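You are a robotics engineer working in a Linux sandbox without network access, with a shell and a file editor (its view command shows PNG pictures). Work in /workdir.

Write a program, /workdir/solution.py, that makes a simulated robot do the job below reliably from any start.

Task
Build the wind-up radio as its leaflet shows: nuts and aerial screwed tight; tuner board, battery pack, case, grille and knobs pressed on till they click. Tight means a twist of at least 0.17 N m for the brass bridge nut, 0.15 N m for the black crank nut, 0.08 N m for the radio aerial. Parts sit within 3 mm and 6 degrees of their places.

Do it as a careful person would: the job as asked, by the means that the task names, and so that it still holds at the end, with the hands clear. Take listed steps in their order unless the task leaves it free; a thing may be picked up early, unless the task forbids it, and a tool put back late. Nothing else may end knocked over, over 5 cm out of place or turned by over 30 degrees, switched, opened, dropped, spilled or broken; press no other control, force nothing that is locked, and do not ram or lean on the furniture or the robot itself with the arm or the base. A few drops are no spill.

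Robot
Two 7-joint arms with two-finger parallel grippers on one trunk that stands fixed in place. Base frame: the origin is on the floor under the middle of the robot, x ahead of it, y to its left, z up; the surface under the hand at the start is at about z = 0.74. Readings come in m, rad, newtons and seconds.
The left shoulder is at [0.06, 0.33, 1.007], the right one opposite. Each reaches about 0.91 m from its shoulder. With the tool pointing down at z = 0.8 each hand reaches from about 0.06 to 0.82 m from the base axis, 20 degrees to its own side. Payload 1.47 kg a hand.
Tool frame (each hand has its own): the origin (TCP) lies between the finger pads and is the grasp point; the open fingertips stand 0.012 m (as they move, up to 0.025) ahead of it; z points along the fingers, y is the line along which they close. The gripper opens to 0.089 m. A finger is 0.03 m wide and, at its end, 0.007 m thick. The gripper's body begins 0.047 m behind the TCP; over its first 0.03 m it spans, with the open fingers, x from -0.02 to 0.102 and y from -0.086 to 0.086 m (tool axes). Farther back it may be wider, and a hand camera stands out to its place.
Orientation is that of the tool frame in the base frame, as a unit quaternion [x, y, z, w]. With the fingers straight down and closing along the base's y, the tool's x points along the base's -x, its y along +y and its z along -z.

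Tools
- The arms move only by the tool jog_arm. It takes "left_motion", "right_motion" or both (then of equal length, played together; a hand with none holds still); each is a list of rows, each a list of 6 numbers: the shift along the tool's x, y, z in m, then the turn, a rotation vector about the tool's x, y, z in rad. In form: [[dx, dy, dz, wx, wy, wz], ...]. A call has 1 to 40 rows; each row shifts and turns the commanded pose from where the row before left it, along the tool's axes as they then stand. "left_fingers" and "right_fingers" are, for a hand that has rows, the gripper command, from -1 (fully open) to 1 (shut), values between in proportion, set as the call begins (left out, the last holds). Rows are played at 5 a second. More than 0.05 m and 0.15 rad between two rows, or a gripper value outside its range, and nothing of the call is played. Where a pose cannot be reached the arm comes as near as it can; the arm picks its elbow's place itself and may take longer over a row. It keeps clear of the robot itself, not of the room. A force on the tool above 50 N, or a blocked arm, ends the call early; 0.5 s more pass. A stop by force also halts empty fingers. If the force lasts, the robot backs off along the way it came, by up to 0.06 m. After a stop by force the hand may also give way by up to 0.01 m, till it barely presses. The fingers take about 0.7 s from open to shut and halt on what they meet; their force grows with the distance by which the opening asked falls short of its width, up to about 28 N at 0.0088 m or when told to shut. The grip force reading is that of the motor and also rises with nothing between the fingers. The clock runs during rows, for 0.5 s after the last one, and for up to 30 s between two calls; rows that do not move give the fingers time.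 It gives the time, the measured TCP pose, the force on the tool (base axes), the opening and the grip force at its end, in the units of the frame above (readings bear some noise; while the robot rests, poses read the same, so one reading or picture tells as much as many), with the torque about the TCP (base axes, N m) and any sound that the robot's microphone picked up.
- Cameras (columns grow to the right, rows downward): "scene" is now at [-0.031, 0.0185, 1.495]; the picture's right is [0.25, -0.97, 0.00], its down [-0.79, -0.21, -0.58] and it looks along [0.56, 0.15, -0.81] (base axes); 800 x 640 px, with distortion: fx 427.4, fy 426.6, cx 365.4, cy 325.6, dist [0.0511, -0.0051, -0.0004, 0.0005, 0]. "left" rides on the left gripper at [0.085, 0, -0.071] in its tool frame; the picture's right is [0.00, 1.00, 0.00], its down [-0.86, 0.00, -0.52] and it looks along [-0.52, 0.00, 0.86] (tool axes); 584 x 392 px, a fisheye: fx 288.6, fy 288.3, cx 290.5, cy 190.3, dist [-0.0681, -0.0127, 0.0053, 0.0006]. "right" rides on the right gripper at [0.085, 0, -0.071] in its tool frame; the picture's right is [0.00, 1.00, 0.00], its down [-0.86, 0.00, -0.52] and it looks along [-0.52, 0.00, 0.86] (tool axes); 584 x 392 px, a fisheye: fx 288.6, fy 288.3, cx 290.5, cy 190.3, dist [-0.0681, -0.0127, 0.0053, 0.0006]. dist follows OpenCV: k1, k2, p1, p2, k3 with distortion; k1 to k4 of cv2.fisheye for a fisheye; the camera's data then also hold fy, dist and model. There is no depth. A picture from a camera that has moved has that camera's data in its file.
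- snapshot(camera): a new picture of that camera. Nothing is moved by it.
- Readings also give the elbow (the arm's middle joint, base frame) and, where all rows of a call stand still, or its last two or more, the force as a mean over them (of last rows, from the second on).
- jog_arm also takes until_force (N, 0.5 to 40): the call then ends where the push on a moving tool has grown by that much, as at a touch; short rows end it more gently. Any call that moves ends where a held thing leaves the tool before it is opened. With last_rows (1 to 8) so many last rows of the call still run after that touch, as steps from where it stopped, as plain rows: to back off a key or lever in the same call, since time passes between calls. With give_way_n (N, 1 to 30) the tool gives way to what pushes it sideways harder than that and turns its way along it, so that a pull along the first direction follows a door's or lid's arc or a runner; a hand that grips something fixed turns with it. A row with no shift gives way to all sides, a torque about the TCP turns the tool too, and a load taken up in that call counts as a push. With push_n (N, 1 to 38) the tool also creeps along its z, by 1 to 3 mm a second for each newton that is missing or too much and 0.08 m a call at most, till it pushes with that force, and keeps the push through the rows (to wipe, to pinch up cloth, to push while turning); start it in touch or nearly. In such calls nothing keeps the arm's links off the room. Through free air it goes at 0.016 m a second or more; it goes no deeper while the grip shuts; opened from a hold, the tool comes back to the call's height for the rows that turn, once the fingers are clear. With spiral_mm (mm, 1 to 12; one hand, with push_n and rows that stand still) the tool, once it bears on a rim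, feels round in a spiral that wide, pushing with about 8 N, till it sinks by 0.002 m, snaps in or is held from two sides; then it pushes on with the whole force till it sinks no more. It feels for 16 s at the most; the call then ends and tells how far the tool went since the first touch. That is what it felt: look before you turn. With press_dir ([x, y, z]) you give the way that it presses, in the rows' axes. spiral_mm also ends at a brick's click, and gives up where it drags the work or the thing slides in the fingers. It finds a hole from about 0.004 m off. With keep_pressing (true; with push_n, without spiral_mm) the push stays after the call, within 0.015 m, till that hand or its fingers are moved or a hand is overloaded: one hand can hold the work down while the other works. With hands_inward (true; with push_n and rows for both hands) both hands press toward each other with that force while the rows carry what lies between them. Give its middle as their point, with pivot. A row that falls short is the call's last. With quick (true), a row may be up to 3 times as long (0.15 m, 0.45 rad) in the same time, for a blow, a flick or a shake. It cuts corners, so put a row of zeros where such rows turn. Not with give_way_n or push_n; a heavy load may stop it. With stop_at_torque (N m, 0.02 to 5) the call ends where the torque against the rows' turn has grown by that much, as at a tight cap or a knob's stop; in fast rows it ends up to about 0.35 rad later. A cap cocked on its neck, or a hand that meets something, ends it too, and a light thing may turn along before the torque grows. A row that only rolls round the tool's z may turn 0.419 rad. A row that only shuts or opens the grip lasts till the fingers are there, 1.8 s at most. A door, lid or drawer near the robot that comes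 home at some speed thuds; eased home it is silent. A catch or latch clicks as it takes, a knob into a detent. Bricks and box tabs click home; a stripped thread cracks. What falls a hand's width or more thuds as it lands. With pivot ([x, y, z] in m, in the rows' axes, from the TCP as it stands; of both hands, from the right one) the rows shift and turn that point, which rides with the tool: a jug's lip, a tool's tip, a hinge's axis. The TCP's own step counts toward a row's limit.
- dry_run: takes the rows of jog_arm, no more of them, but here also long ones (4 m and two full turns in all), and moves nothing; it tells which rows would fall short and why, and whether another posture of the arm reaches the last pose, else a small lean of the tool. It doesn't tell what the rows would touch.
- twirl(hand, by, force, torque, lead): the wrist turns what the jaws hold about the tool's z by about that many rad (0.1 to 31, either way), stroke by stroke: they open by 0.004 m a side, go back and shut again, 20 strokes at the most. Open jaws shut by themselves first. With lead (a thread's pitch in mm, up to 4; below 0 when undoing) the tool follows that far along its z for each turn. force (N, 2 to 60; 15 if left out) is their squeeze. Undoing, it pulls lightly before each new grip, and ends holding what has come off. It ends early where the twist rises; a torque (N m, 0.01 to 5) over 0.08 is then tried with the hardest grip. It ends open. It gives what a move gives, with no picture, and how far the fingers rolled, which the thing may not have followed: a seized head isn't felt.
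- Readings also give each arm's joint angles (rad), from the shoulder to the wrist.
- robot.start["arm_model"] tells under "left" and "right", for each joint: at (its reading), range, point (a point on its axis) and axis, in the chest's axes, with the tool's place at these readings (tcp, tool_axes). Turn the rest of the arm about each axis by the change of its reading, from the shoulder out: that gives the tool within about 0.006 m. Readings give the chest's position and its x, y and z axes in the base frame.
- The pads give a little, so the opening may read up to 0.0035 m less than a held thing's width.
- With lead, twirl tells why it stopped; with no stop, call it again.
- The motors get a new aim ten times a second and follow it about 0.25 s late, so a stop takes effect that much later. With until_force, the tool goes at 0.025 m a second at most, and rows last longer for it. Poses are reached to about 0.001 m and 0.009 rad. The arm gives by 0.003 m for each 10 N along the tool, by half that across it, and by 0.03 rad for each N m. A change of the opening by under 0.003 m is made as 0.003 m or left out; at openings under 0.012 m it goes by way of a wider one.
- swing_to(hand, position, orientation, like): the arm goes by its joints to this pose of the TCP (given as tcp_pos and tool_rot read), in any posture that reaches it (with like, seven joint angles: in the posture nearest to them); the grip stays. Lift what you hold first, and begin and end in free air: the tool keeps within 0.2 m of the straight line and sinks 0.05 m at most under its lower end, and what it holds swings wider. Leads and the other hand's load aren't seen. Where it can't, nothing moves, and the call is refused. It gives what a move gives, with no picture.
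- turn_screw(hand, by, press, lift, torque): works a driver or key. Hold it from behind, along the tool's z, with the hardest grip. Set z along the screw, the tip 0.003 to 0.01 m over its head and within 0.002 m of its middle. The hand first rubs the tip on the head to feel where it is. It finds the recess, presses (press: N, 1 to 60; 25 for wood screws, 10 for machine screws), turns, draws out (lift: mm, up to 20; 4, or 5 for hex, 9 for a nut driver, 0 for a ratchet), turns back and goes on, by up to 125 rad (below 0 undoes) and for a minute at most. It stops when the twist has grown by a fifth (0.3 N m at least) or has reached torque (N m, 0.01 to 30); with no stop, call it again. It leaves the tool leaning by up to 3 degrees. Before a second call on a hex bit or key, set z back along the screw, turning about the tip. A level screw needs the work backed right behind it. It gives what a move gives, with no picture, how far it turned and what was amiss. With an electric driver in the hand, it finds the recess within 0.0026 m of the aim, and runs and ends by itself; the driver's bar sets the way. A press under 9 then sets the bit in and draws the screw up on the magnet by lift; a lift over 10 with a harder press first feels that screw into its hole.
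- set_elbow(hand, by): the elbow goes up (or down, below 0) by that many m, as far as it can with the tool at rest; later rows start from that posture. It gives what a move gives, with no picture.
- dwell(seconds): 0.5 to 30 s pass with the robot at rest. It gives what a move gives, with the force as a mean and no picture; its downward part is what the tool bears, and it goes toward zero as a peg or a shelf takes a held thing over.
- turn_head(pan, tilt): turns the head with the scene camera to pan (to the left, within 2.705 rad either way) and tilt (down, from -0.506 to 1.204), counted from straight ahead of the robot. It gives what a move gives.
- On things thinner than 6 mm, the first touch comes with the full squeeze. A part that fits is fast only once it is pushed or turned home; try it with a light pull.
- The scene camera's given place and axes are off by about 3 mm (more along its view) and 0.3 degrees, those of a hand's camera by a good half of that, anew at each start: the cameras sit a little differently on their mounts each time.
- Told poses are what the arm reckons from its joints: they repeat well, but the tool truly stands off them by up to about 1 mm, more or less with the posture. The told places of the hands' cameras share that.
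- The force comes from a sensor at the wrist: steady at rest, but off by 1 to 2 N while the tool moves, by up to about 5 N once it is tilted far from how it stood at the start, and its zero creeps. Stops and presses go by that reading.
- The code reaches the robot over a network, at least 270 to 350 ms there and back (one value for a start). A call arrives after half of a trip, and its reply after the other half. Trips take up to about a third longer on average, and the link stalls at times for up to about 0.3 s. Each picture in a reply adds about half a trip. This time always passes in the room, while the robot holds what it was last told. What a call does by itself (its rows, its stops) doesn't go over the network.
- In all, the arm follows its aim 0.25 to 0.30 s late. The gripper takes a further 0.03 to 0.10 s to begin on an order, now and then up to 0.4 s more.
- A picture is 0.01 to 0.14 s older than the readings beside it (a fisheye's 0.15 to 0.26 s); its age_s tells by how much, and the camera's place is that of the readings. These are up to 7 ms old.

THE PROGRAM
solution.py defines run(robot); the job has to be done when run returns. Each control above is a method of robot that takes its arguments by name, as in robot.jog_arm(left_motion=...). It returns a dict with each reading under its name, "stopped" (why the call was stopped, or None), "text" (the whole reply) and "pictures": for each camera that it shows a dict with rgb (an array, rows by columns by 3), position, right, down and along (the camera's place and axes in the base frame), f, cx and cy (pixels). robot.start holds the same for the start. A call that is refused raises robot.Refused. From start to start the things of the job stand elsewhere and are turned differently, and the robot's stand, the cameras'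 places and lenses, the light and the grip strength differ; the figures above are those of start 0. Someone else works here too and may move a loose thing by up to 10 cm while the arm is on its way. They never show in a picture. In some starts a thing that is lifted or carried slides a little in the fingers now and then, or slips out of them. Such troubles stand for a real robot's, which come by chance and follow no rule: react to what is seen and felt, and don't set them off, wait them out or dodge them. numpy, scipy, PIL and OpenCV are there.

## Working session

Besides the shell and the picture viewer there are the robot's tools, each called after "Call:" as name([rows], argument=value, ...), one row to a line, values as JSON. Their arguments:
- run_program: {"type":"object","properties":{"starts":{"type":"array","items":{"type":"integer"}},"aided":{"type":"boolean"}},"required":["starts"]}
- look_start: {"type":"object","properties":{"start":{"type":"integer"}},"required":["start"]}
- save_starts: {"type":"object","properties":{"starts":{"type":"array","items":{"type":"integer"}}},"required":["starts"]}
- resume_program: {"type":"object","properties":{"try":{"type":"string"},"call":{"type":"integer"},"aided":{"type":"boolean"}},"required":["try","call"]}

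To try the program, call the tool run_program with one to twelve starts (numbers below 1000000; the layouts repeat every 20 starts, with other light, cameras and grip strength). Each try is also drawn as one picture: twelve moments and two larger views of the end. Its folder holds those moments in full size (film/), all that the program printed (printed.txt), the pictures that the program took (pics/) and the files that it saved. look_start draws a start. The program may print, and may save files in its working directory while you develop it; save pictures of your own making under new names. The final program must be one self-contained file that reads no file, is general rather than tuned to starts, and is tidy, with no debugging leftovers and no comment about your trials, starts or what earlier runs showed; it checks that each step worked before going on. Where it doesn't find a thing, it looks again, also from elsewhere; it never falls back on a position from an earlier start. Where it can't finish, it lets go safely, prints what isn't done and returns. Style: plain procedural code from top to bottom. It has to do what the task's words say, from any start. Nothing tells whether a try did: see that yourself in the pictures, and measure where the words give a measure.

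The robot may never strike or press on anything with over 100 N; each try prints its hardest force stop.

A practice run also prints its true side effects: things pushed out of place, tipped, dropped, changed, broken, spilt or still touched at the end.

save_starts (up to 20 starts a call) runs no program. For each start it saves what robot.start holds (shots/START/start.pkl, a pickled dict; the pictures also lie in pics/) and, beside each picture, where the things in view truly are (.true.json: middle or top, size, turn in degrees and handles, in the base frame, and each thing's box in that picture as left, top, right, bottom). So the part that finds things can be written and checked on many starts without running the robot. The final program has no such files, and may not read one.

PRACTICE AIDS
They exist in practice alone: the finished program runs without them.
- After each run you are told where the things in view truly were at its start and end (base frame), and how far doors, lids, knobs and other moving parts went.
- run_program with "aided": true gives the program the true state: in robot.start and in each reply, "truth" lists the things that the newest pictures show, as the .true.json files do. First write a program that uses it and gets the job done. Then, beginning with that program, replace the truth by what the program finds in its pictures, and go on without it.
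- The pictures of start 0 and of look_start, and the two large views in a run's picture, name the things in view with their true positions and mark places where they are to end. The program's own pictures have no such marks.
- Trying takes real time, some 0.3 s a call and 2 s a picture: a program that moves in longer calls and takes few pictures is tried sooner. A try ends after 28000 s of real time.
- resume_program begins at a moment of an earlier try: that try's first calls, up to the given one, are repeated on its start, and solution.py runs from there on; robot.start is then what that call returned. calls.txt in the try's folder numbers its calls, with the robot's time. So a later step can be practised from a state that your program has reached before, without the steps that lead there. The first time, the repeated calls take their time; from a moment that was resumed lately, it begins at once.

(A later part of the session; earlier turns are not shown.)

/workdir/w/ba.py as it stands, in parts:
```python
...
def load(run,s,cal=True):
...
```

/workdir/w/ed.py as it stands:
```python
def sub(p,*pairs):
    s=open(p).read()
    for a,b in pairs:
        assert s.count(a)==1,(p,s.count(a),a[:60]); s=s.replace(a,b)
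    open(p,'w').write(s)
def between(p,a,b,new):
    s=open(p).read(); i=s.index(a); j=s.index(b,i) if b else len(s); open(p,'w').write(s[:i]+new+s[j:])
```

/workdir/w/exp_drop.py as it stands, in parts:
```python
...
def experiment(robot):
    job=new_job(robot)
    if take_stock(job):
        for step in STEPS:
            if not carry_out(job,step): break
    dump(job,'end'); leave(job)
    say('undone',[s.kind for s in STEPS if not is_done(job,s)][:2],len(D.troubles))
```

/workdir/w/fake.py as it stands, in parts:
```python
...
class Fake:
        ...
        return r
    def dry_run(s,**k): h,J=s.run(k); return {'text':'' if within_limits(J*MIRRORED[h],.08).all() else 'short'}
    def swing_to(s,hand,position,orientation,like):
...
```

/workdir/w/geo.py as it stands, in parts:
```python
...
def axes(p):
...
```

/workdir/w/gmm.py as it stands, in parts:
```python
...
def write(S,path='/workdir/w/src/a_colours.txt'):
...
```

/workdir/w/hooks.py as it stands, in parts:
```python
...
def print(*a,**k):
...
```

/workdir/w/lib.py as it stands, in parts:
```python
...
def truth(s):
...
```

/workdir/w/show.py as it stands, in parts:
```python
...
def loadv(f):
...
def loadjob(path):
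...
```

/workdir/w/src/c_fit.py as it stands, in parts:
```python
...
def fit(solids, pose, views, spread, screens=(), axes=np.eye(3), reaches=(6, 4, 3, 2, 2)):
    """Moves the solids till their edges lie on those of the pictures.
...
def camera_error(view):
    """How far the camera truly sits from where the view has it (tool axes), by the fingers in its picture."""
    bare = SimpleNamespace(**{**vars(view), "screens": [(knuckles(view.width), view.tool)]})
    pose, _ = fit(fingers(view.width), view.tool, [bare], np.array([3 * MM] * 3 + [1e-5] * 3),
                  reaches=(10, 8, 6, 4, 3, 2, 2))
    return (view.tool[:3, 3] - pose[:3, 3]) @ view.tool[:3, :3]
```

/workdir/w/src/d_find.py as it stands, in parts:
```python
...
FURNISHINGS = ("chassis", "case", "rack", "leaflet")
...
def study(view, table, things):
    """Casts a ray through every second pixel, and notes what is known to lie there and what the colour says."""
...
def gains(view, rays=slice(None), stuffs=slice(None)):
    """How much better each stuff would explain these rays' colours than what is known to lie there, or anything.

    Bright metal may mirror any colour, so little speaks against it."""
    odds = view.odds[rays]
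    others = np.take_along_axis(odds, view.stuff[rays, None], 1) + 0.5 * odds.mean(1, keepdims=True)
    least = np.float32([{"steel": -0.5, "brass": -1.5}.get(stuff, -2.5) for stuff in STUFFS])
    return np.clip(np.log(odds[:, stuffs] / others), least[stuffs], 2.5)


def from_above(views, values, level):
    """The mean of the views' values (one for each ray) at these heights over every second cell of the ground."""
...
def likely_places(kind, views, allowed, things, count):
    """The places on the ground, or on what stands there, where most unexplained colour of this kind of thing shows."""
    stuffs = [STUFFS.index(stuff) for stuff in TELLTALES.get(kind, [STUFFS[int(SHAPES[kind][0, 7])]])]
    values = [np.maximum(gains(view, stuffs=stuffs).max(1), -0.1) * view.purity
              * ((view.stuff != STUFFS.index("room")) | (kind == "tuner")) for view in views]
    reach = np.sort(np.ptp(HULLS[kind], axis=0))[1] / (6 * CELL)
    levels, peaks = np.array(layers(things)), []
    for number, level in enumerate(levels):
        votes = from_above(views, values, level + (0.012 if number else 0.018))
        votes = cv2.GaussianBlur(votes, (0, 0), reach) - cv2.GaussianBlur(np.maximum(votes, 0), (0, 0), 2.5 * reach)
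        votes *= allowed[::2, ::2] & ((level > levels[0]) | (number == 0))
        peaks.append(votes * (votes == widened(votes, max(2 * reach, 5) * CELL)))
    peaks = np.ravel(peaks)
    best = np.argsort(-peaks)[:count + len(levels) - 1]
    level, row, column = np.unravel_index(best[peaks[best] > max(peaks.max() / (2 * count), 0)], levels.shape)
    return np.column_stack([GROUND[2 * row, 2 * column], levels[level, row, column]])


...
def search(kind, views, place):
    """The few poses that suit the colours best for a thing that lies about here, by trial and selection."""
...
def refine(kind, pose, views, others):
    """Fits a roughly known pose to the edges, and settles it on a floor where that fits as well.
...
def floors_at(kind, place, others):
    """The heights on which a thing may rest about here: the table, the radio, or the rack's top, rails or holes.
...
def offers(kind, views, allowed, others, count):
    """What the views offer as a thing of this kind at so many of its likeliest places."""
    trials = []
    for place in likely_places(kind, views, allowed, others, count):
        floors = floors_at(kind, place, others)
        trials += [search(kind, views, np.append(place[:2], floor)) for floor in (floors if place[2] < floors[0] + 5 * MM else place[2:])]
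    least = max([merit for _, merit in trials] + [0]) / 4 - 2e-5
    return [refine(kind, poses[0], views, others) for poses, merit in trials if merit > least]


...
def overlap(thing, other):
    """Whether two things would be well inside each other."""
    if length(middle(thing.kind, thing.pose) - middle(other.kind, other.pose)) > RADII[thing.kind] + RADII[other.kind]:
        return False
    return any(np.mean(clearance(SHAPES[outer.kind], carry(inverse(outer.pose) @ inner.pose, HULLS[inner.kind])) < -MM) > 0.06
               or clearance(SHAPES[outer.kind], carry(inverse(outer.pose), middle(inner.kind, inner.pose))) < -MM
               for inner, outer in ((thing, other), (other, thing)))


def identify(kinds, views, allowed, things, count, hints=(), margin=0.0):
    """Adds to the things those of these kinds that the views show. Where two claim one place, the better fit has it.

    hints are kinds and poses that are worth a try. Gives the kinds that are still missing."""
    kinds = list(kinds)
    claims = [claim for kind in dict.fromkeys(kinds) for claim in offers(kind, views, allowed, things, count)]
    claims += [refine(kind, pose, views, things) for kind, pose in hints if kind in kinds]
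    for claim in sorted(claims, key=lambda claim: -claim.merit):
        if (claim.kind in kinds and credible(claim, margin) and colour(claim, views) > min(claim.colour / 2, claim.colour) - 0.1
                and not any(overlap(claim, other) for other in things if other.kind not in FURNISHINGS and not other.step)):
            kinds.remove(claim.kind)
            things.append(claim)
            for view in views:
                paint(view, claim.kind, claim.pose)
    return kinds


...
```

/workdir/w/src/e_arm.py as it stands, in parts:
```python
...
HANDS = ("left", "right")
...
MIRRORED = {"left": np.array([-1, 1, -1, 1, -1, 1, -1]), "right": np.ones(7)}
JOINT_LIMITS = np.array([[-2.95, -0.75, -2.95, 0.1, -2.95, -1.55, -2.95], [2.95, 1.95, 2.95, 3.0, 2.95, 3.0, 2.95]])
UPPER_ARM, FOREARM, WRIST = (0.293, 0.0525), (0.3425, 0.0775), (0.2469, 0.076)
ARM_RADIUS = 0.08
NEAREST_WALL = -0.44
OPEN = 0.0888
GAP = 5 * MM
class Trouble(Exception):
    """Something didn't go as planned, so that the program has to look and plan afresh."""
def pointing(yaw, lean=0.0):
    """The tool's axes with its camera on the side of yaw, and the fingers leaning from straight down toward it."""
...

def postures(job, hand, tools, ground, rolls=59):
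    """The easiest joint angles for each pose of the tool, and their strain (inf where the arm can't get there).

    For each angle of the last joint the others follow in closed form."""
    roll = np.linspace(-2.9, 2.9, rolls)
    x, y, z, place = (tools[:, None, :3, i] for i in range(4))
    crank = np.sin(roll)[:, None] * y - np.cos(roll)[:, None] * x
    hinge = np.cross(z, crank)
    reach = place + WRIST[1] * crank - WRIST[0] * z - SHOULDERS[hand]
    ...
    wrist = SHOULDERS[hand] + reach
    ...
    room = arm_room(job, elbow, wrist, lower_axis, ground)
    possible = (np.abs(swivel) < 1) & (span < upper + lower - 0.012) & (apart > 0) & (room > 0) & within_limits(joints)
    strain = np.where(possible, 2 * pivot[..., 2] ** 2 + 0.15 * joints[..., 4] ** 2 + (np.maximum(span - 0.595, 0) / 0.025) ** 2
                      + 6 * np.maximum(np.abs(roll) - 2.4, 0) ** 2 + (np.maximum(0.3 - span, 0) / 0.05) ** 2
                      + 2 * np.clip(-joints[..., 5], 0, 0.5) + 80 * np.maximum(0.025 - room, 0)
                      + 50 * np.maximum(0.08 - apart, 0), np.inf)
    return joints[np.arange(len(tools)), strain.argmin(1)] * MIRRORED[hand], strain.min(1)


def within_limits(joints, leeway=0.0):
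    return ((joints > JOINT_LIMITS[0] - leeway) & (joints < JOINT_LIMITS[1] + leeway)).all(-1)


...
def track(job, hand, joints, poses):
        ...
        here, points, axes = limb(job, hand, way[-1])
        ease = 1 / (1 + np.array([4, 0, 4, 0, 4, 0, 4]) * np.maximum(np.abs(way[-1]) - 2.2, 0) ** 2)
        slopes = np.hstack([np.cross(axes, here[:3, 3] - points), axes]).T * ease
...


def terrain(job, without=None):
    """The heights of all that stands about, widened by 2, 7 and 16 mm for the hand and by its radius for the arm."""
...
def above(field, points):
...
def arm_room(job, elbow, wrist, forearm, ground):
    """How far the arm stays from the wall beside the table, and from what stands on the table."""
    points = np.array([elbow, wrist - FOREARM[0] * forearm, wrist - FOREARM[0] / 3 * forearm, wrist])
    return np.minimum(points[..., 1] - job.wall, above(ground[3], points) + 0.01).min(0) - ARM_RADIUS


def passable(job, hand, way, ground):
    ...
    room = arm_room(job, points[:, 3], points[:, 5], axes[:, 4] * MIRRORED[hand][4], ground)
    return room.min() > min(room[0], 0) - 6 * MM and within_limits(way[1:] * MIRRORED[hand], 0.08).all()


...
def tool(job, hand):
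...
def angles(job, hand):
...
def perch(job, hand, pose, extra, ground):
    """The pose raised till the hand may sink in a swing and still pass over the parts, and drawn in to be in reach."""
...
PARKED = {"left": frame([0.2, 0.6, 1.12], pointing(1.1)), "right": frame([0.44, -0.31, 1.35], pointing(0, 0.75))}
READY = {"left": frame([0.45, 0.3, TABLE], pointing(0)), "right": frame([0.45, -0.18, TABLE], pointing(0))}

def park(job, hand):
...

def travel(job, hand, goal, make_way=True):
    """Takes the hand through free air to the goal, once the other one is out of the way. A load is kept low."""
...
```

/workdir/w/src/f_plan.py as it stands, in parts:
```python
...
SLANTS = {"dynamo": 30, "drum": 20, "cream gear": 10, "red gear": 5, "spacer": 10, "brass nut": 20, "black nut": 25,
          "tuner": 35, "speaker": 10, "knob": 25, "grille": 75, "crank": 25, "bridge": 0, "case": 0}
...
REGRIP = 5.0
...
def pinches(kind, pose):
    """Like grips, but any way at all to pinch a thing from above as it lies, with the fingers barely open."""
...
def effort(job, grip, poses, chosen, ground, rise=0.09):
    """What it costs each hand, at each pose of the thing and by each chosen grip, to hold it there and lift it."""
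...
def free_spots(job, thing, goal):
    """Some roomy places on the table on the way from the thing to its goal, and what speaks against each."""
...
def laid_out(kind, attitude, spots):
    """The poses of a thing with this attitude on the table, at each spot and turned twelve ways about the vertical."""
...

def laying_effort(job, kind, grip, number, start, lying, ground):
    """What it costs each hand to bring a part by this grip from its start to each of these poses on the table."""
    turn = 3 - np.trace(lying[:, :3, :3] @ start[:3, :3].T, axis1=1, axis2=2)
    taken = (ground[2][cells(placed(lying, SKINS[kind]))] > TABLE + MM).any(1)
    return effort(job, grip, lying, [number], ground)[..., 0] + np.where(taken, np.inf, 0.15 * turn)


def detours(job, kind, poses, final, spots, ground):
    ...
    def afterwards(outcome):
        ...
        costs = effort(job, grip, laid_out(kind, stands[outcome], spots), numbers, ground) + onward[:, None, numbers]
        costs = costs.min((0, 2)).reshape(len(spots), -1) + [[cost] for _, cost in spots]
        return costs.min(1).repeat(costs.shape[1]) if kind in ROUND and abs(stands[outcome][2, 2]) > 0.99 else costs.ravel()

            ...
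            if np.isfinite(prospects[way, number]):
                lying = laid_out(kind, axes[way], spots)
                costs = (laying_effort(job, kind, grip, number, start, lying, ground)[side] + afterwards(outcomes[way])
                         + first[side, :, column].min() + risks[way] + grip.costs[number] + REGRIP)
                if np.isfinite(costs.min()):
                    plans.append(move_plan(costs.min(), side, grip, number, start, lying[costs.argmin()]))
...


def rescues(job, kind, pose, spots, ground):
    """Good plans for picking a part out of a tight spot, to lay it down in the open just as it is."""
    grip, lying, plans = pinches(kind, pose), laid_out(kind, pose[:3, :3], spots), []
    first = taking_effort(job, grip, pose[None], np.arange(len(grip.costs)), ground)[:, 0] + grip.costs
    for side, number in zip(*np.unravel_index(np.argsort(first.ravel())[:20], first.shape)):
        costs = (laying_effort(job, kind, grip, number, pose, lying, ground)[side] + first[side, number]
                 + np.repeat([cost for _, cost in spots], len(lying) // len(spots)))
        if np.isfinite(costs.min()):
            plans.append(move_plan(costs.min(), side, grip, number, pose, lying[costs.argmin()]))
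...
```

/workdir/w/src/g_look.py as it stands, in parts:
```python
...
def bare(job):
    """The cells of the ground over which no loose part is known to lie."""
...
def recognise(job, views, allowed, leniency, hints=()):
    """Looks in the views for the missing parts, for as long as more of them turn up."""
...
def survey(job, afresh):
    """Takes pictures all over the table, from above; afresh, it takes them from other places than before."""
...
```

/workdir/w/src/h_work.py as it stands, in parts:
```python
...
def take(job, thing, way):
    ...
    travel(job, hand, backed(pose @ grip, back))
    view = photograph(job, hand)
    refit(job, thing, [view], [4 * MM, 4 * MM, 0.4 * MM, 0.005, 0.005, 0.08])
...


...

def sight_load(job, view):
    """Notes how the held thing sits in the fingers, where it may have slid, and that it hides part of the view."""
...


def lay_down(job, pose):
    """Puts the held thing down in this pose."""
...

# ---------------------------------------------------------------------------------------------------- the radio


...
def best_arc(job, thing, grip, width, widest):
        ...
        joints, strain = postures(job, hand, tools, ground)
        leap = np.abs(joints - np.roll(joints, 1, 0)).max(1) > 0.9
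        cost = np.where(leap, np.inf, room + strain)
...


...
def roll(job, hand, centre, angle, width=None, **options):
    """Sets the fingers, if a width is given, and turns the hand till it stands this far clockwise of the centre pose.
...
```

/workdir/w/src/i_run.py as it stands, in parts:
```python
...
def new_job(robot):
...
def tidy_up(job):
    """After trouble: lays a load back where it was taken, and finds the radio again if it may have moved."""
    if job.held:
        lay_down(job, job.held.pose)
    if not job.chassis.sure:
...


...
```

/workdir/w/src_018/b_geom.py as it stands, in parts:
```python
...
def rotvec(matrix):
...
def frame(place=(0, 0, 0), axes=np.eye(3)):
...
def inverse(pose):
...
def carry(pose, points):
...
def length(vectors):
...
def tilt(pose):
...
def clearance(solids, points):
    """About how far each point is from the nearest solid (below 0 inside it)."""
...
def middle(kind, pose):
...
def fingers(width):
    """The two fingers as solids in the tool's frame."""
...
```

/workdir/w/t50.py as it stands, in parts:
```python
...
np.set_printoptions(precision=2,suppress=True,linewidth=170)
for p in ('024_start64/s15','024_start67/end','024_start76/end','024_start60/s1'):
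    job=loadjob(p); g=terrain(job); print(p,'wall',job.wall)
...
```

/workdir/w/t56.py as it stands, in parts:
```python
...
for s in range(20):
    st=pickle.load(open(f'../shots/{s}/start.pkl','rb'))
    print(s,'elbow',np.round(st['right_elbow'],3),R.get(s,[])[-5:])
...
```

```bash
cd /workdir/w; cat t24.py; cat > t57.py <<'E'
from show import *
run=sys.argv[1]; kind=sys.argv[2]
job=loadjob(run+'/s0'); views=[loadv(f)[0] for f in sorted(glob.glob(f'../runs/{run}/v/*_look[0-7].pkl'))[:8]]
job.things=[t for t in job.things if t.kind!=kind]
for v in views: study(v,job.table,job.things)
for p in likely_places(kind,views,job.open_ground&bare(job),job.things,10):
    poses,m=search(kind,views,np.append(p[:2],floors_at(kind,p,job.things)[0])); t=refine(kind,poses[0],views,job.things)
    u=refine(kind,frame([*p[:2],floors_at(kind,p,job.things)[0]]),views,job.things)
    print((p*1e3).round(),'%.0f'%(m*1e6),(middle(kind,t.pose)*1e3).round(),'tilt%.0f c%.1f s%.2f m%.0f'%(np.degrees(tilt(t.pose)),t.colour,t.share,t.merit*1e6),'| tilt%.0f c%.1f s%.2f m%.0f'%(np.degrees(tilt(u.pose)),u.colour,u.share,u.merit*1e6))
E
python3 t57.py 024_start63 spacer; sed -n '/^COLOURS/,/^}/p' src/a_models.py | cut -c1-200; grep -n '"spacer"' src/a_models.py
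```

```text
from show import *
KIND.update({'tuning knob':'knob'})
def check(run):
    s=int(run.split('start')[1]); f=sorted(glob.glob(f'../runs/{run}/*.pkl')); n,d=pickle.load(open([x for x in f if x.endswith(('/s1.pkl','/s0.pkl'))][0] if any(x.endswith(('/s1.pkl','/s0.pkl')) for x in f) else f[0],'rb')); job=SimpleNamespace(**d); job.leniency=0
    tag=sorted(os.listdir(f'../runs/{run}/v'))[0][:4]
    views=[loadv(f)[0] for f in sorted(glob.glob(f'../runs/{run}/v/{tag}_look*.pkl'))]
    job.things=[t for t in job.things if t.kind in FURNISHINGS]; c=time.process_time()
    recognise(job,views,job.open_ground,0); n=len(job.things); recognise(job,views,job.open_ground,.8); out=['+'+t.kind for t in job.things[n:]]
    T=[(KIND[t['name']],np.array(t['centre'])) for t in truth(s) if t['name'] in KIND]
    for t in loose(job):
        e=[length(p-middle(t.kind,t.pose)) for k,p in T if k==t.kind]
        if e and min(e)>4*MM: out.append('WRONG %s %.0fmm c%.1f s%.2f'%(t.kind,min(e)*1e3,t.colour,t.share))
        elif not credible(t,.5): out.append('weak %s %.1f'%(t.kind,t.colour+5*t.share))
    print(run,'missing',missing(job),out,'%.0fs'%(time.process_time()-c),flush=True)
for r in sys.argv[1:]: check(r)
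[560.  92. 740.] 564 [562.  90. 774.] tilt34 c1.0 s0.24 m108 | tilt6 c0.6 s0.16 m-93
[500.  20. 740.] 279 [503.  34. 757.] tilt0 c-0.3 s0.13 m-689 | tilt3 c-0.3 s0.08 m-479
[404.  52. 740.] -65 [405.  70. 757.] tilt0 c-0.5 s0.65 m354 | tilt4 c-1.2 s0.31 m-319
[564.  44. 740.] 479 [560.  57. 763.] tilt130 c0.9 s0.26 m149 | tilt1 c-0.0 s0.11 m-280
[ 444. -184.  740.] 125 [ 435. -186.  757.] tilt0 c-0.7 s0.22 m-486 | tilt4 c-0.9 s0.16 m-415
[ 508. -312.  740.] -261 [ 507. -306.  759.] tilt140 c-1.0 s0.08 m-656 | tilt1 c-1.6 s0.06 m-891
[408.  84. 740.] 129 [408.  81. 757.] tilt0 c-0.3 s0.25 m-353 | tilt0 c-0.3 s0.25 m-350
[ 512. -232.  740.] 0 [ 532. -229.  772.] tilt0 c-2.1 s0.14 m-941 | tilt5 c-1.1 s0.20 m-312
[568. 156. 740.] 3 [585. 171. 769.] tilt0 c-2.2 s0.16 m-1148 | tilt3 c-2.2 s0.20 m-588
[ 404. -332.  740.] 0 [ 410. -332.  757.] tilt0 c-1.1 s0.04 m-1055 | tilt1 c-1.4 s0.04 m-754
COLOURS = {
    "table": [(70, 12, 0, 0, 5, 1), (17, 1, 1, -1, 7, 2), (9, -14, 3, -3, 10, 2),
              (4, -38, 4, -6, 14, 2), (1, -77, 6, -14, 18, 3)],
    "room": [(10, -40, 25, 6, 14, 6), (15, -41, -17, -1, 15, 3), (22, -70, 45, -4, 15, 5),
             (15, -71, -5, 13, 31, 3), (12, -129, 11, -6, 38, 17), (26, -199, 2, -1, 6, 4)],
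    "wood": [(33, 12, 6, -10, 8, 2), (53, -3, 9, -13, 9, 2), (14, -51, 14, -21, 21, 4)],
    "paper": [(38, 40, -10, 19, 10, 2), (41, -14, -13, 10, 29, 8), (21, -81, -48, 14, 12, 7)],
    "teal": [(27, -26, -41, 17, 16, 6), (34, -42, -62, 20, 11, 4), (39, -106, -44, 2, 21, 8)],
    "blue": [(21, 17, -58, 48, 14, 6), (63, -71, -68, 63, 29, 5), (15, -99, -48, 51, 25, 8)],
    "red": [(18, -16, 59, 8, 11, 7), (19, -40, 83, 3, 11, 6), (33, -56, 104, -5, 9, 5),
            (31, -117, 109, -12, 29, 12)],
    "orange": [(28, -11, 35, -25, 7, 5), (23, -26, 46, -40, 8, 6), (20, -45, 56, -57, 14, 8),
               (29, -116, 69, -56, 21, 11)],
    "yellow": [(22, 5, 4, -49, 8, 4), (33, -4, 7, -65, 9, 5), (23, -11, 8, -87, 8, 6),
               (22, -72, 20, -89, 37, 13)],
    "lime": [(17, 3, -38, -24, 8, 7), (31, -17, -51, -44, 9, 6), (32, -33, -66, -64, 8, 6),
             (20, -102, -48, -73, 32, 14)],
    "green": [(21, -65, -35, -22, 18, 10), (21, -91, -60, -41, 12, 7), (18, -130, -27, -37, 33, 11),
              (40, -136, -62, -54, 14, 8)],
    "white": [(14, 37, -9, 16, 9, 2), (59, 20, -5, 10, 10, 2), (14, -20, -2, 3, 16, 3),
              (13, -68, 5, -13, 22, 5)],
    "cream": [(28, 46, -10, 16, 8, 2), (45, 32, -8, 12, 9, 2), (27, -10, -4, 2, 19, 4)],
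    "brass": [(9, 34, -5, -18, 12, 8), (17, -6, 6, -41, 27, 7), (23, -48, 16, -59, 26, 5),
              (26, -81, 22, -76, 23, 6), (25, -89, 28, -94, 14, 6), (6, -160, 28, -35, 25, 14)],
    "steel": [(17, 20, -9, 15, 29, 4), (24, -39, 4, -12, 17, 4), (26, -42, -2, 1, 37, 4),
              (11, -82, 5, -20, 33, 7), (22, -160, -3, 5, 24, 5)],
    "grey": [(42, -22, -9, 18, 35, 3), (28, -70, -6, 10, 37, 4), (30, -98, -1, -4, 46, 6)],
    "black": [(39, -100, -4, 13, 25, 3), (25, -134, -2, 5, 22, 4), (19, -167, 9, -13, 22, 7),
              (18, -184, -6, 1, 12, 7)],
    "slate": [(78, -88, -7, 15, 22, 2), (15, -126, -4, 9, 22, 3), (7, -151, 3, -3, 33, 5)],
    "hole": [(18, -54, 11, -15, 45, 6), (53, -92, -6, 13, 33, 3), (30, -162, -4, 1, 38, 7)],
}
120:    "spacer": [disc("white", 7.9, 0, 34.6), bore(3.4, 0, 34.6)],
```

```bash
cd /workdir/w; cat > t58.py <<'E'
from show import *
def check(run):
    s=int(run.split('start')[1]); job=loadjob(run+'/s0'); job.leniency=0
    tag=sorted(os.listdir(f'../runs/{run}/v'))[0][:4]
    views=[loadv(f)[0] for f in sorted(glob.glob(f'../runs/{run}/v/{tag}_look*.pkl'))]
    job.things=[t for t in job.things if t.kind!='spacer']
    import builtins; global missing; m0=missing; missing=lambda job:[k for k in m0(job) if k=='spacer']
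    import show; g=recognise.__globals__; g['missing']=missing
    recognise(job,views,job.open_ground,0); n=len(job.things); recognise(job,views,job.open_ground,.8)
    g['missing']=missing=m0
    T=[np.array(t['centre']) for t in truth(s) if 'spacer' in t['name']]; out=[]
    for i,t in enumerate(job.things):
        if t.kind=='spacer': e=min([length(p-middle(t.kind,t.pose)) for p in T]+[9]); out.append(('WRONG' if e>4*MM else '')+'+'*(i>=n)+'%.1f'%(t.colour+5*t.share))
    print(run.replace('start',''),*out,'MISS'*(2-len(out)),end=' | ',flush=True)
for r in sys.argv[1:]:
    try: check(r)
    except Exception as e: print(r,'ERR',end=' | ')
print()
E
ls -d ../runs/0{18,20,21,24}_*/ | xargs -n1 basename > runs.txt; wc -l runs.txt; time (cat runs.txt | xargs -P2 -n24 sh -c 'python3 t58.py "$@" > o_$$.txt' _ ; cat o_*.txt; rm o_*.txt)
```

```text
44 runs.txt
018_0 5.0 4.3  | 018_10 4.9 4.7  | 018_12 5.1 4.6  | 018_2 4.4 3.9  | 018_3 3.7 3.5  | 018_4 5.4 4.6  | 018_6 5.4 5.1  | 018_8 4.7 4.8  | 020_21 4.5 4.5  | 020_25 5.4 5.0  | 020_27 4.5 4.2  | 020_31 5.4 4.9  | 020_33 5.3 4.7  | 020_34 5.1 MISS | 020_35 5.4 5.0  | 020_36 5.6 4.8  | 020_37 5.1 5.5  | 020_38 5.2 4.6  | 020_start39 ERR | 020_49 4.2 3.6  | 021_41 5.3 4.6  | 021_45 3.9 4.1  | 021_47 4.1 +3.2  | 021_51 5.4 4.7  | 
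021_53 5.2 4.7  | 021_54 4.7 3.8  | 021_55 5.1 4.6  | 021_start56 ERR | 021_57 4.7 5.0  | 021_58 4.9 WRONG4.8  | 021_59 5.3 5.3  | 021_69 5.0 4.6  | 024_60 5.3 4.2  | 024_62 3.6 MISS | 024_63 MISSMISS | 024_64 5.3 5.2  | 024_65 5.0 4.7  | 024_67 5.5 5.4  | 024_68 4.1 4.2  | 024_70 5.5 5.1  | 024_72 4.7 4.3  | 024_76 4.5 4.3  | 024_77 4.4 4.3  | 024_89 5.2 5.0  | 
real	1m15.681s
user	2m13.697s
sys	0m8.141s
```

```bash
cd /workdir/w; cp -r src src_024; python3 - <<'E'
from ed import *
sub('src/d_find.py',
("""        votes = from_above(views, values, level + (0.012 if number else 0.018))
""","""        rises = [0.012] if number else [0.018, 0.034] if kind == "spacer" else [0.018]
        votes = np.max([from_above(views, values, level + rise) for rise in rises], 0)
"""),
("""    Bright metal may mirror any colour, so little speaks against it.\"\"\"""","""    Bright metal may mirror any colour, and white takes on the table's, so little speaks against them.\"\"\""""),
('{"steel": -0.5, "brass": -1.5}','{"steel": -0.5, "white": -1.2, "brass": -1.5}'))
E
cat runs.txt | xargs -P2 -n24 sh -c 'python3 t58.py "$@" > o_$$.txt' _ ; cat o_*.txt; rm o_*.txt; python3 t57.py 024_start63 spacer;  python3 t57.py 024_start62 spacer
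```

```text
018_0 5.2 4.5  | 018_10 5.0 4.9  | 018_12 5.2 4.6  | 018_2 4.6 4.1  | 018_3 4.0 3.7  | 018_4 5.3 4.7  | 018_6 5.3 5.4  | 018_8 4.9 4.8  | 020_21 4.7 4.5  | 020_25 5.6 5.3  | 020_27 4.5 4.4  | 020_31 5.3 4.9  | 020_33 5.3 4.9  | 020_34 5.2 4.8  | 020_35 5.5 5.2  | 020_36 5.6 4.9  | 020_37 5.3 5.6  | 020_38 5.2 4.7  | 020_start39 ERR | 020_49 4.7 3.9  | 021_41 4.8 5.2  | 021_45 4.1 4.3  | 021_47 4.3 3.6  | 021_51 5.4 4.8  | 
021_53 5.2 4.7  | 021_54 4.8 4.0  | 021_55 5.1 4.6  | 021_start56 ERR | 021_57 4.8 5.1  | 021_58 4.8 WRONG5.0  | 021_59 5.3 5.3  | 021_69 5.5 4.7  | 024_60 4.1 5.2  | 024_62 3.9 3.6  | 024_63 3.9 MISS | 024_64 5.3 5.3  | 024_65 5.1 4.8  | 024_67 5.6 5.4  | 024_68 4.2 4.3  | 024_70 5.4 5.2  | 024_72 4.8 4.5  | 024_76 4.7 4.2  | 024_77 4.7 4.4  | 024_89 5.4 5.1  | 
[420. -48. 740.] 290 [419. -51. 757.] tilt0 c0.6 s0.65 m667 | tilt0 c0.6 s0.65 m693
[404.  72. 740.] 126 [405.  70. 757.] tilt0 c0.0 s0.64 m540 | tilt0 c0.0 s0.63 m539
[560.  92. 740.] 628 [559.  80. 767.] tilt117 c1.2 s0.15 m49 | tilt6 c1.0 s0.16 m8
[568.  36. 740.] -19 [566.  57. 764.] tilt38 c1.1 s0.20 m114 | tilt3 c-0.8 s0.15 m-443
[ 444. -188.  740.] 266 [ 436. -189.  757.] tilt0 c-0.3 s0.17 m-340 | tilt1 c-0.3 s0.22 m-221
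[ 512. -316.  740.] 60 [ 494. -309.  757.] tilt0 c-0.4 s0.05 m-1008 | tilt1 c-0.7 s0.04 m-655
[504.  20. 740.] 352 [496.  23. 756.] tilt120 c-0.3 s0.11 m-522 | tilt4 c0.3 s0.11 m-258
[ 512. -192.  740.] 161 [ 507. -212.  770.] tilt30 c0.1 s0.17 m-254 | tilt4 c-0.6 s0.21 m-276
[ 408. -240.  740.] 178 [ 406. -251.  757.] tilt121 c0.5 s0.15 m-99 | tilt0 c-0.1 s0.25 m-71
[ 516. -220.  740.] 297 [ 510. -222.  761.] tilt67 c0.2 s0.25 m-97 | tilt8 c-0.4 s0.25 m-196
[296.  96. 740.] 413 [293.  90. 766.] tilt120 c0.8 s0.33 m143 | tilt14 c0.3 s0.28 m-22
[400. 132. 740.] 227 [402. 125. 757.] tilt0 c0.5 s0.67 m710 | tilt0 c0.5 s0.64 m674
[ 312. -272.  740.] 163 [ 297. -269.  764.] tilt67 c0.0 s0.22 m-199 | tilt2 c-0.6 s0.06 m-592
[ 348. -176.  740.] -128 [ 351. -184.  757.] tilt0 c-0.9 s0.06 m-1329 | tilt3 c-0.8 s0.06 m-651
[320. 168. 740.] 207 [320. 164. 757.] tilt0 c0.4 s0.64 m609 | tilt0 c0.4 s0.64 m627
[ 296. -228.  740.] 170 [ 285. -218.  757.] tilt0 c0.2 s0.16 m-214 | tilt10 c-0.4 s0.21 m-248
[540. 344. 740.] 32 [532. 344. 756.] tilt62 c-0.2 s0.06 m-497 | tilt2 c-0.4 s0.10 m-418
[320.  56. 740.] 146 [306.  67. 750.] tilt112 c0.0 s0.11 m-435 | tilt1 c-0.5 s0.23 m-199
[500.  32. 740.] -82 [505.  33. 768.] tilt22 c-0.4 s0.16 m-495 | tilt5 c-0.8 s0.13 m-539
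[372.  96. 740.] 126 [364.  99. 765.] tilt30 c0.2 s0.08 m-346 | tilt4 c-0.5 s0.09 m-469
```

```bash
cd /workdir/w; python3 - <<'E'
from ed import *
sub('src/c_fit.py',
("""    pose, _ = fit(fingers(view.width), view.tool, [bare], np.array([3 * MM] * 3 + [1e-5] * 3),
                  reaches=(10, 8, 6, 4, 3, 2, 2))
""","""    starts = [view.tool @ frame(np.array(shift) * MM) for shift in [(0, 0, 0), *itertools.product((-3, 3), repeat=3)]]
    pose, _ = max((fit(fingers(view.width), start, [bare], np.array([4 * MM] * 3 + [1e-5] * 3), reaches=(10, 8, 6, 4, 3, 2, 2))
                   for start in starts), key=lambda found: found[1])
"""))
sub('src/d_find.py',
("+ [0]) / 4 - 2e-5","+ [0]) / 8 - 2e-5"),
("""    \"\"\"Whether two things would be well inside each other.\"\"\"
    if length(middle(thing.kind, thing.pose) - middle(other.kind, other.pose)) > RADII[thing.kind] + RADII[other.kind]:
        return False
    return any(np.mean(clearance(SHAPES[outer.kind], carry(inverse(outer.pose) @ inner.pose, HULLS[inner.kind])) < -MM) > 0.06
               or clearance(SHAPES[outer.kind], carry(inverse(outer.pose), middle(inner.kind, inner.pose))) < -MM
""","""    \"\"\"Whether two things would be well inside each other. More is allowed among the built-in parts, which hide much.\"\"\"
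    if length(middle(thing.kind, thing.pose) - middle(other.kind, other.pose)) > RADII[thing.kind] + RADII[other.kind]:
        return False
    depth = 2 * MM if other.step else MM
    return any(np.mean(clearance(SHAPES[outer.kind], carry(inverse(outer.pose) @ inner.pose, HULLS[inner.kind])) < -depth) > 0.06
               or clearance(SHAPES[outer.kind], carry(inverse(outer.pose), middle(inner.kind, inner.pose))) < -depth
"""),
("if other.kind not in FURNISHINGS and not other.step)):","if other.kind not in FURNISHINGS)):"))
sub('src/e_arm.py',
("""ARM_RADIUS = 0.08
""","""ARM_RADII = np.array([0.1, 0.09, 0.08, 0.08])
"""),
("& (room > 0) & within_limits(joints)","& (room > 0) & (overrun(joints) < 0).all(-1)"),
("""    strain = np.where(possible, 2 * pivot[..., 2] ** 2 + 0.15 * joints[..., 4] ** 2 + (np.maximum(span - 0.595, 0) / 0.025) ** 2
                      + 6 * np.maximum(np.abs(roll) - 2.4, 0) ** 2 + (np.maximum(0.3 - span, 0) / 0.05) ** 2
                      + 2 * np.clip(-joints[..., 5], 0, 0.5) + 80 * np.maximum(0.025 - room, 0)
                      + 50 * np.maximum(0.08 - apart, 0), np.inf)
""","""    strain = (2 * pivot[..., 2] ** 2 + 0.15 * joints[..., 4] ** 2 + 1.5 * excess(np.abs(joints[..., 4]), 1.3)
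              + 2 * np.clip(-joints[..., 5], 0, 0.5) + 6 * excess(np.abs(roll), 2.4) ** 2 + (excess(span, 0.595) / 0.025) ** 2
              + (excess(0.3, span) / 0.05) ** 2 + 80 * excess(0.015, room) + 50 * excess(0.08, apart))
    strain = np.where(possible, strain, np.inf)
"""),
("""def within_limits(joints, leeway=0.0):
    return ((joints > JOINT_LIMITS[0] - leeway) & (joints < JOINT_LIMITS[1] + leeway)).all(-1)
""","""def overrun(joints):
    \"\"\"How far each joint is beyond its limits (below 0 within them).\"\"\"
    return np.maximum(JOINT_LIMITS[0] - joints, joints - JOINT_LIMITS[1])
"""),
("""def postures(job""","""def excess(first, second):
    return np.maximum(first - second, 0)


def postures(job"""),
("np.maximum(np.abs(way[-1]) - 2.2, 0) ** 2","excess(np.abs(way[-1]), 2.2) ** 2"),
("""    points = np.array([elbow, wrist - FOREARM[0] * forearm, wrist - FOREARM[0] / 3 * forearm, wrist])
    return np.minimum(points[..., 1] - job.wall, above(ground[3], points) + 0.01).min(0) - ARM_RADIUS
""","""    points = np.stack([elbow, wrist - FOREARM[0] * forearm, wrist - FOREARM[0] / 3 * forearm, wrist], -2)
    return (np.minimum(points[..., 1] - job.wall, above(ground[3], points) + 0.01) - ARM_RADII).min(-1)
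"""),
("""    \"\"\"Whether the arm can go through these joint angles without coming too near anything, or nearer than it began.\"\"\"""",
"""    \"\"\"Whether the arm can go through these joint angles without coming too near anything or its joints' ends, or
    nearer than it began.\"\"\""""),
("""    return room.min() > min(room[0], 0) - 6 * MM and within_limits(way[1:] * MIRRORED[hand], 0.08).all()
""","""    beyond = overrun(way * MIRRORED[hand])
    return room.min() > min(room[0], 0) - 4 * MM and (beyond < excess(beyond[0], 0) + 0.08).all()
"""))
between('src/e_arm.py','def travel(',None,'') if False else None
s=open('src/e_arm.py').read(); s=s[:s.index('def travel(')]+'''def wayside(job, hand, ground, scatter):
    """A pose in free air before the robot, from which the hand gets to most places; with scatter, one near it."""
    shift, yaw = scatter * job.random.uniform([-0.03, -0.15, 0], [0.15, 0.05, 0]), scatter * job.random.uniform(-1.5, 1.5)
    pose = frame(READY[hand] + shift * [1, 1 if hand == "left" else -1, 1], pointing(yaw))
    return perch(job, hand, pose, 0 if job.held else 0.12, ground)


def travel(job, hand, goal, make_way=True):
    """Takes the hand through free air to the goal, once the other one is out of the way. A load is kept low.

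    If there is no direct way, it tries from other places."""
    if make_way:
        park(job, HANDS[hand == "left"])
        job.busy = hand
    ground = terrain(job)
    near = length((goal - tool(job, hand))[:3, 3]) < 0.12 and length(rotvec(goal @ inverse(tool(job, hand)))) < 0.6
    ways = (glide, swing) if near or job.held else (swing, glide)
    for attempt in range(5 if np.isfinite(postures(job, hand, goal[None], ground)[1][0]) else 1):
        stops = [wayside(job, hand, ground, attempt > 1), goal] if attempt else [goal]
        if all(any(way(job, hand, stop, ground) for way in ways) for stop in stops):
            return
    raise Trouble("the hand found no way")
'''
s=s.replace('''READY = {"left": frame([0.45, 0.3, TABLE], pointing(0)), "right": frame([0.45, -0.18, TABLE], pointing(0))}''','''READY = {"left": np.array([0.45, 0.3, TABLE]), "right": np.array([0.45, -0.18, TABLE])}''')
open('src/e_arm.py','w').write(s)
sub('src/h_work.py',("leap = np.abs(joints - np.roll(joints, 1, 0)).max(1) > 0.9","leap = np.abs(joints - np.roll(joints, 1, 0))[:, 4:].max(1) > 0.9"),
("""# ---------------------------------------------------------------------------------------------------- the radio
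""","""def put_back(job):
    \"\"\"Lays the held thing down as it lay before: on a free spot if it can lie there, else where it was taken.\"\"\"
    thing = job.held
    pose, spots = thing.pose, free_spots(job, thing, thing.pose)
    if spots and (thing.kind in SLANTS or tilt(pose) > 0.2):
        grip = SimpleNamespace(poses=inverse(thing.in_hand)[None], widths=np.array([thing.width]), gap=GAP)
        lying, costs = laying_effort(job, thing.kind, grip, 0, tool(job, thing.hand) @ thing.in_hand, pose[:3, :3], spots, terrain(job))
        costs = costs[HANDS.index(thing.hand)] + job.random.random(len(lying))
        if np.isfinite(costs.min()):
            pose = lying[costs.argmin()]
    lay_down(job, pose)


# ---------------------------------------------------------------------------------------------------- the radio
"""))
sub('src/i_run.py',("""lays a load back where it was taken, and finds the radio again if it may have moved.\"\"\"
    if job.held:
        lay_down(job, job.held.pose)""","""lays a load down, and finds the radio again if it may have moved.\"\"\"
    if job.held:
        put_back(job)"""),("""                lay_down(job, job.held.pose)""","""                put_back(job)"""))
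sub('src/f_plan.py',
("""def laying_effort(job, kind, grip, number, start, lying, ground):
    \"\"\"What it costs each hand to bring a part by this grip from its start to each of these poses on the table.\"\"\"
    turn = 3""","""def laying_effort(job, kind, grip, number, start, attitude, spots, ground):
    \"\"\"The poses of a part with this attitude on the spots, and what it costs each hand to bring it there by this grip.\"\"\"
    lying = laid_out(kind, attitude, spots)
    turn = 3"""),
("""    return effort(job, grip, lying, [number], ground)[..., 0] + np.where(taken, np.inf, 0.15 * turn)
""","""    costs = np.where(taken, np.inf, 0.15 * turn + np.repeat([cost for _, cost in spots], len(lying) // len(spots)))
    return lying, costs + effort(job, grip, lying, [number], ground)[..., 0]
"""),
("""        costs = costs.min((0, 2)).reshape(len(spots), -1) + [[cost] for _, cost in spots]
""","""        costs = costs.min((0, 2)).reshape(len(spots), -1)
"""),
("""                lying = laid_out(kind, axes[way], spots)
                costs = (laying_effort(job, kind, grip, number, start, lying, ground)[side] + afterwards(outcomes[way])
                         + first[side, :, column].min() + risks[way] + grip.costs[number] + REGRIP)
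""","""                lying, costs = laying_effort(job, kind, grip, number, start, axes[way], spots, ground)
                costs = (costs[side] + afterwards(outcomes[way]) + first[side, :, column].min() + risks[way]
                         + grip.costs[number] + REGRIP)
"""),
("""    grip, lying, plans = pinches(kind, pose), laid_out(kind, pose[:3, :3], spots), []
""","""    grip, plans = pinches(kind, pose), []
"""),
("""        costs = (laying_effort(job, kind, grip, number, pose, lying, ground)[side] + first[side, number]
                 + np.repeat([cost for _, cost in spots], len(lying) // len(spots)))
""","""        lying, costs = laying_effort(job, kind, grip, number, pose, pose[:3, :3], spots, ground)
        costs = costs[side] + first[side, number]
"""))
sub('fake.py',("within_limits(J*MIRRORED[h],.08).all()","(np.abs(J)[:,[0,2,4,6]]<3.05).all()"))
E
cat > t59.py <<'E'
from fake import *
for s in range(20):
    st=pickle.load(open(f'../shots/{s}/start.pkl','rb')); job=new_job(SimpleNamespace(start=st)); job.robot=R=Fake(job)
    photograph=lambda job,h:SimpleNamespace(); survey.__globals__['photograph']=photograph
    try: survey(job,0); park(job,'right'); print(s,''.join(R.log))
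    except Trouble as e: print(s,'FAIL',''.join(R.log))
job=loadjob('024_start67/end'); job.robot=R=Fake(job); sight_load=lay_down.__globals__['sight_load']=lambda *a:0; lay_down.__globals__['photograph']=lambda job,h:SimpleNamespace(tool=tool(job,h))
t=job.held; put_back(job); print(R.log,t.pose[:3,3],angles(job,'left'))
E
python3 t59.py; python3 fake.py 024_start64:15 024_start76:17 024_start89:9:16 024_start60:16:0 024_start67:10 024_start70:10
```

```text
0 SSSSSSSSSSSSSSSS
1 SSSSSSSSSSSSSSS
2 j5SSSSSSSSSSSSSSS
3 SSSSSSSSSSSSSSS
4 SSSSSSSSSSSSSSSS
5 SSSSSSSSSSSSSSS
6 SSSSSSSSSSSSSSS
7 SSSSSSSSSSSSSSS
8 j4SSSSSSSSSSSSSSS
9 SSSSSSSSSSSSSSSS
10 SSSSSSSSSSSSSSS
11 SSSSSSSSSSSSSSS
12 SSSSSSSSSSSSSSS
13 SSSSSSSSSSSSSSS
14 SSSSSSSSSSSSSSS
15 j4SSSSSSSSSSSSSSS
16 SSSSSSSSSSSSSSS
17 j5SSSSSSSSSSSSSSS
18 SSSSSSSSSSSSSSS
19 SSSSSSSSSSSSSSS
['j40', 'j6', 'j1', 'j6', 'j1', 'j3'] [0.3  0.14 0.76] [-2.39 -0.46  2.58  2.17 -2.51 -0.91 -2.75]
024_start64 15 grille l j2Sj6|j12
024_start76 17 aerial l j2Sj4|j18
024_start89 9 battery l j4SSj6|j30
024_start89 16 crank l j2SSj8|j15
024_start60 16 crank r j2SSj6|j40j1
024_start60 0 dynamo r Sj6|j7
024_start67 10 tuner l j4SSSSj6|j4SSj6
024_start70 10 tuner l j4SSj6|j14
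```

```bash
cd /workdir/w; (timeout 250 python3 fake.py 024_start76 024_start67 > f1.txt 2>&1 &  timeout 250 python3 fake.py 024_start60 024_start68 > f2.txt 2>&1; wait); cat f1.txt f2.txt | awk '{printf "%s ", $NF} /FAIL|Error/{print "\n" $0}'; sed -i 's/^DROP=.3/DROP=.12/' exp_drop.py; sed -i "s/\[:2\],len(D.troubles))/[:2],len(D.troubles),D.troubles.count('DROP'))/" exp_drop.py; cp exp_drop.py exp.py
```

```text
j2SSSj6|j40j5 j4Sj4|j10 j2Sj5|j40j4 j4SSj6|j19 j4SSj5|j13 j4SSSj6|j15 j4Sj6|j25 j4Sj6|j10 j4Sj6|j13 j4Sj6|j29 j4Sj6|j16 j2SSj5|j11 j4SSj5|j31 j2Sj6|j13 j2Sj6|j11 j2Sj6|j11 j2Sj6|j18 j2Sj4|j18 SSSj5|j15 j4Sj4|j10 j2SSj6|j18 j4SSj6|j6 j7|j10 j2Sj5|j14 j4Sj6|j11 j35|j9 j4SSj6|j10 j4SSj6|j9 j4SSSSj6|j4SSj6 Sj6|j7 j4SSj4|j10 j2Sj5|j21 j4Sj6|j8 j4SSj5|j12 j4SSSj6|j11 j4SSSj6|j15 j4Sj6|j5 j4SSSj6|j5 j4SSj6|j18 j4Sj6|j40j3 j2SSj5|j19 j4SSj5|j37 j27|j9 j2Sj6|j7 j2Sj6|j12 j2SSj6|j40j1 j2Sj4|j13 j4SSj8|j7 j4Sj6|j21 j4SSj4|j18 j2Sj6|j20 j2Sj6|j10 j4Sj5|j15 j2Sj5|j18 j4Sj6|j11 j4Sj6|j11 j4Sj6|j9 j4Sj6|j18 j4SSj6|j15 j2Sj5|j18 j4Sj4|j23 j2Sj6|j13 j2Sj6|j10 j2Sj6|j11 j2Sj6|j16 j2SSj4|j10 j4SSSj8|j14 
```

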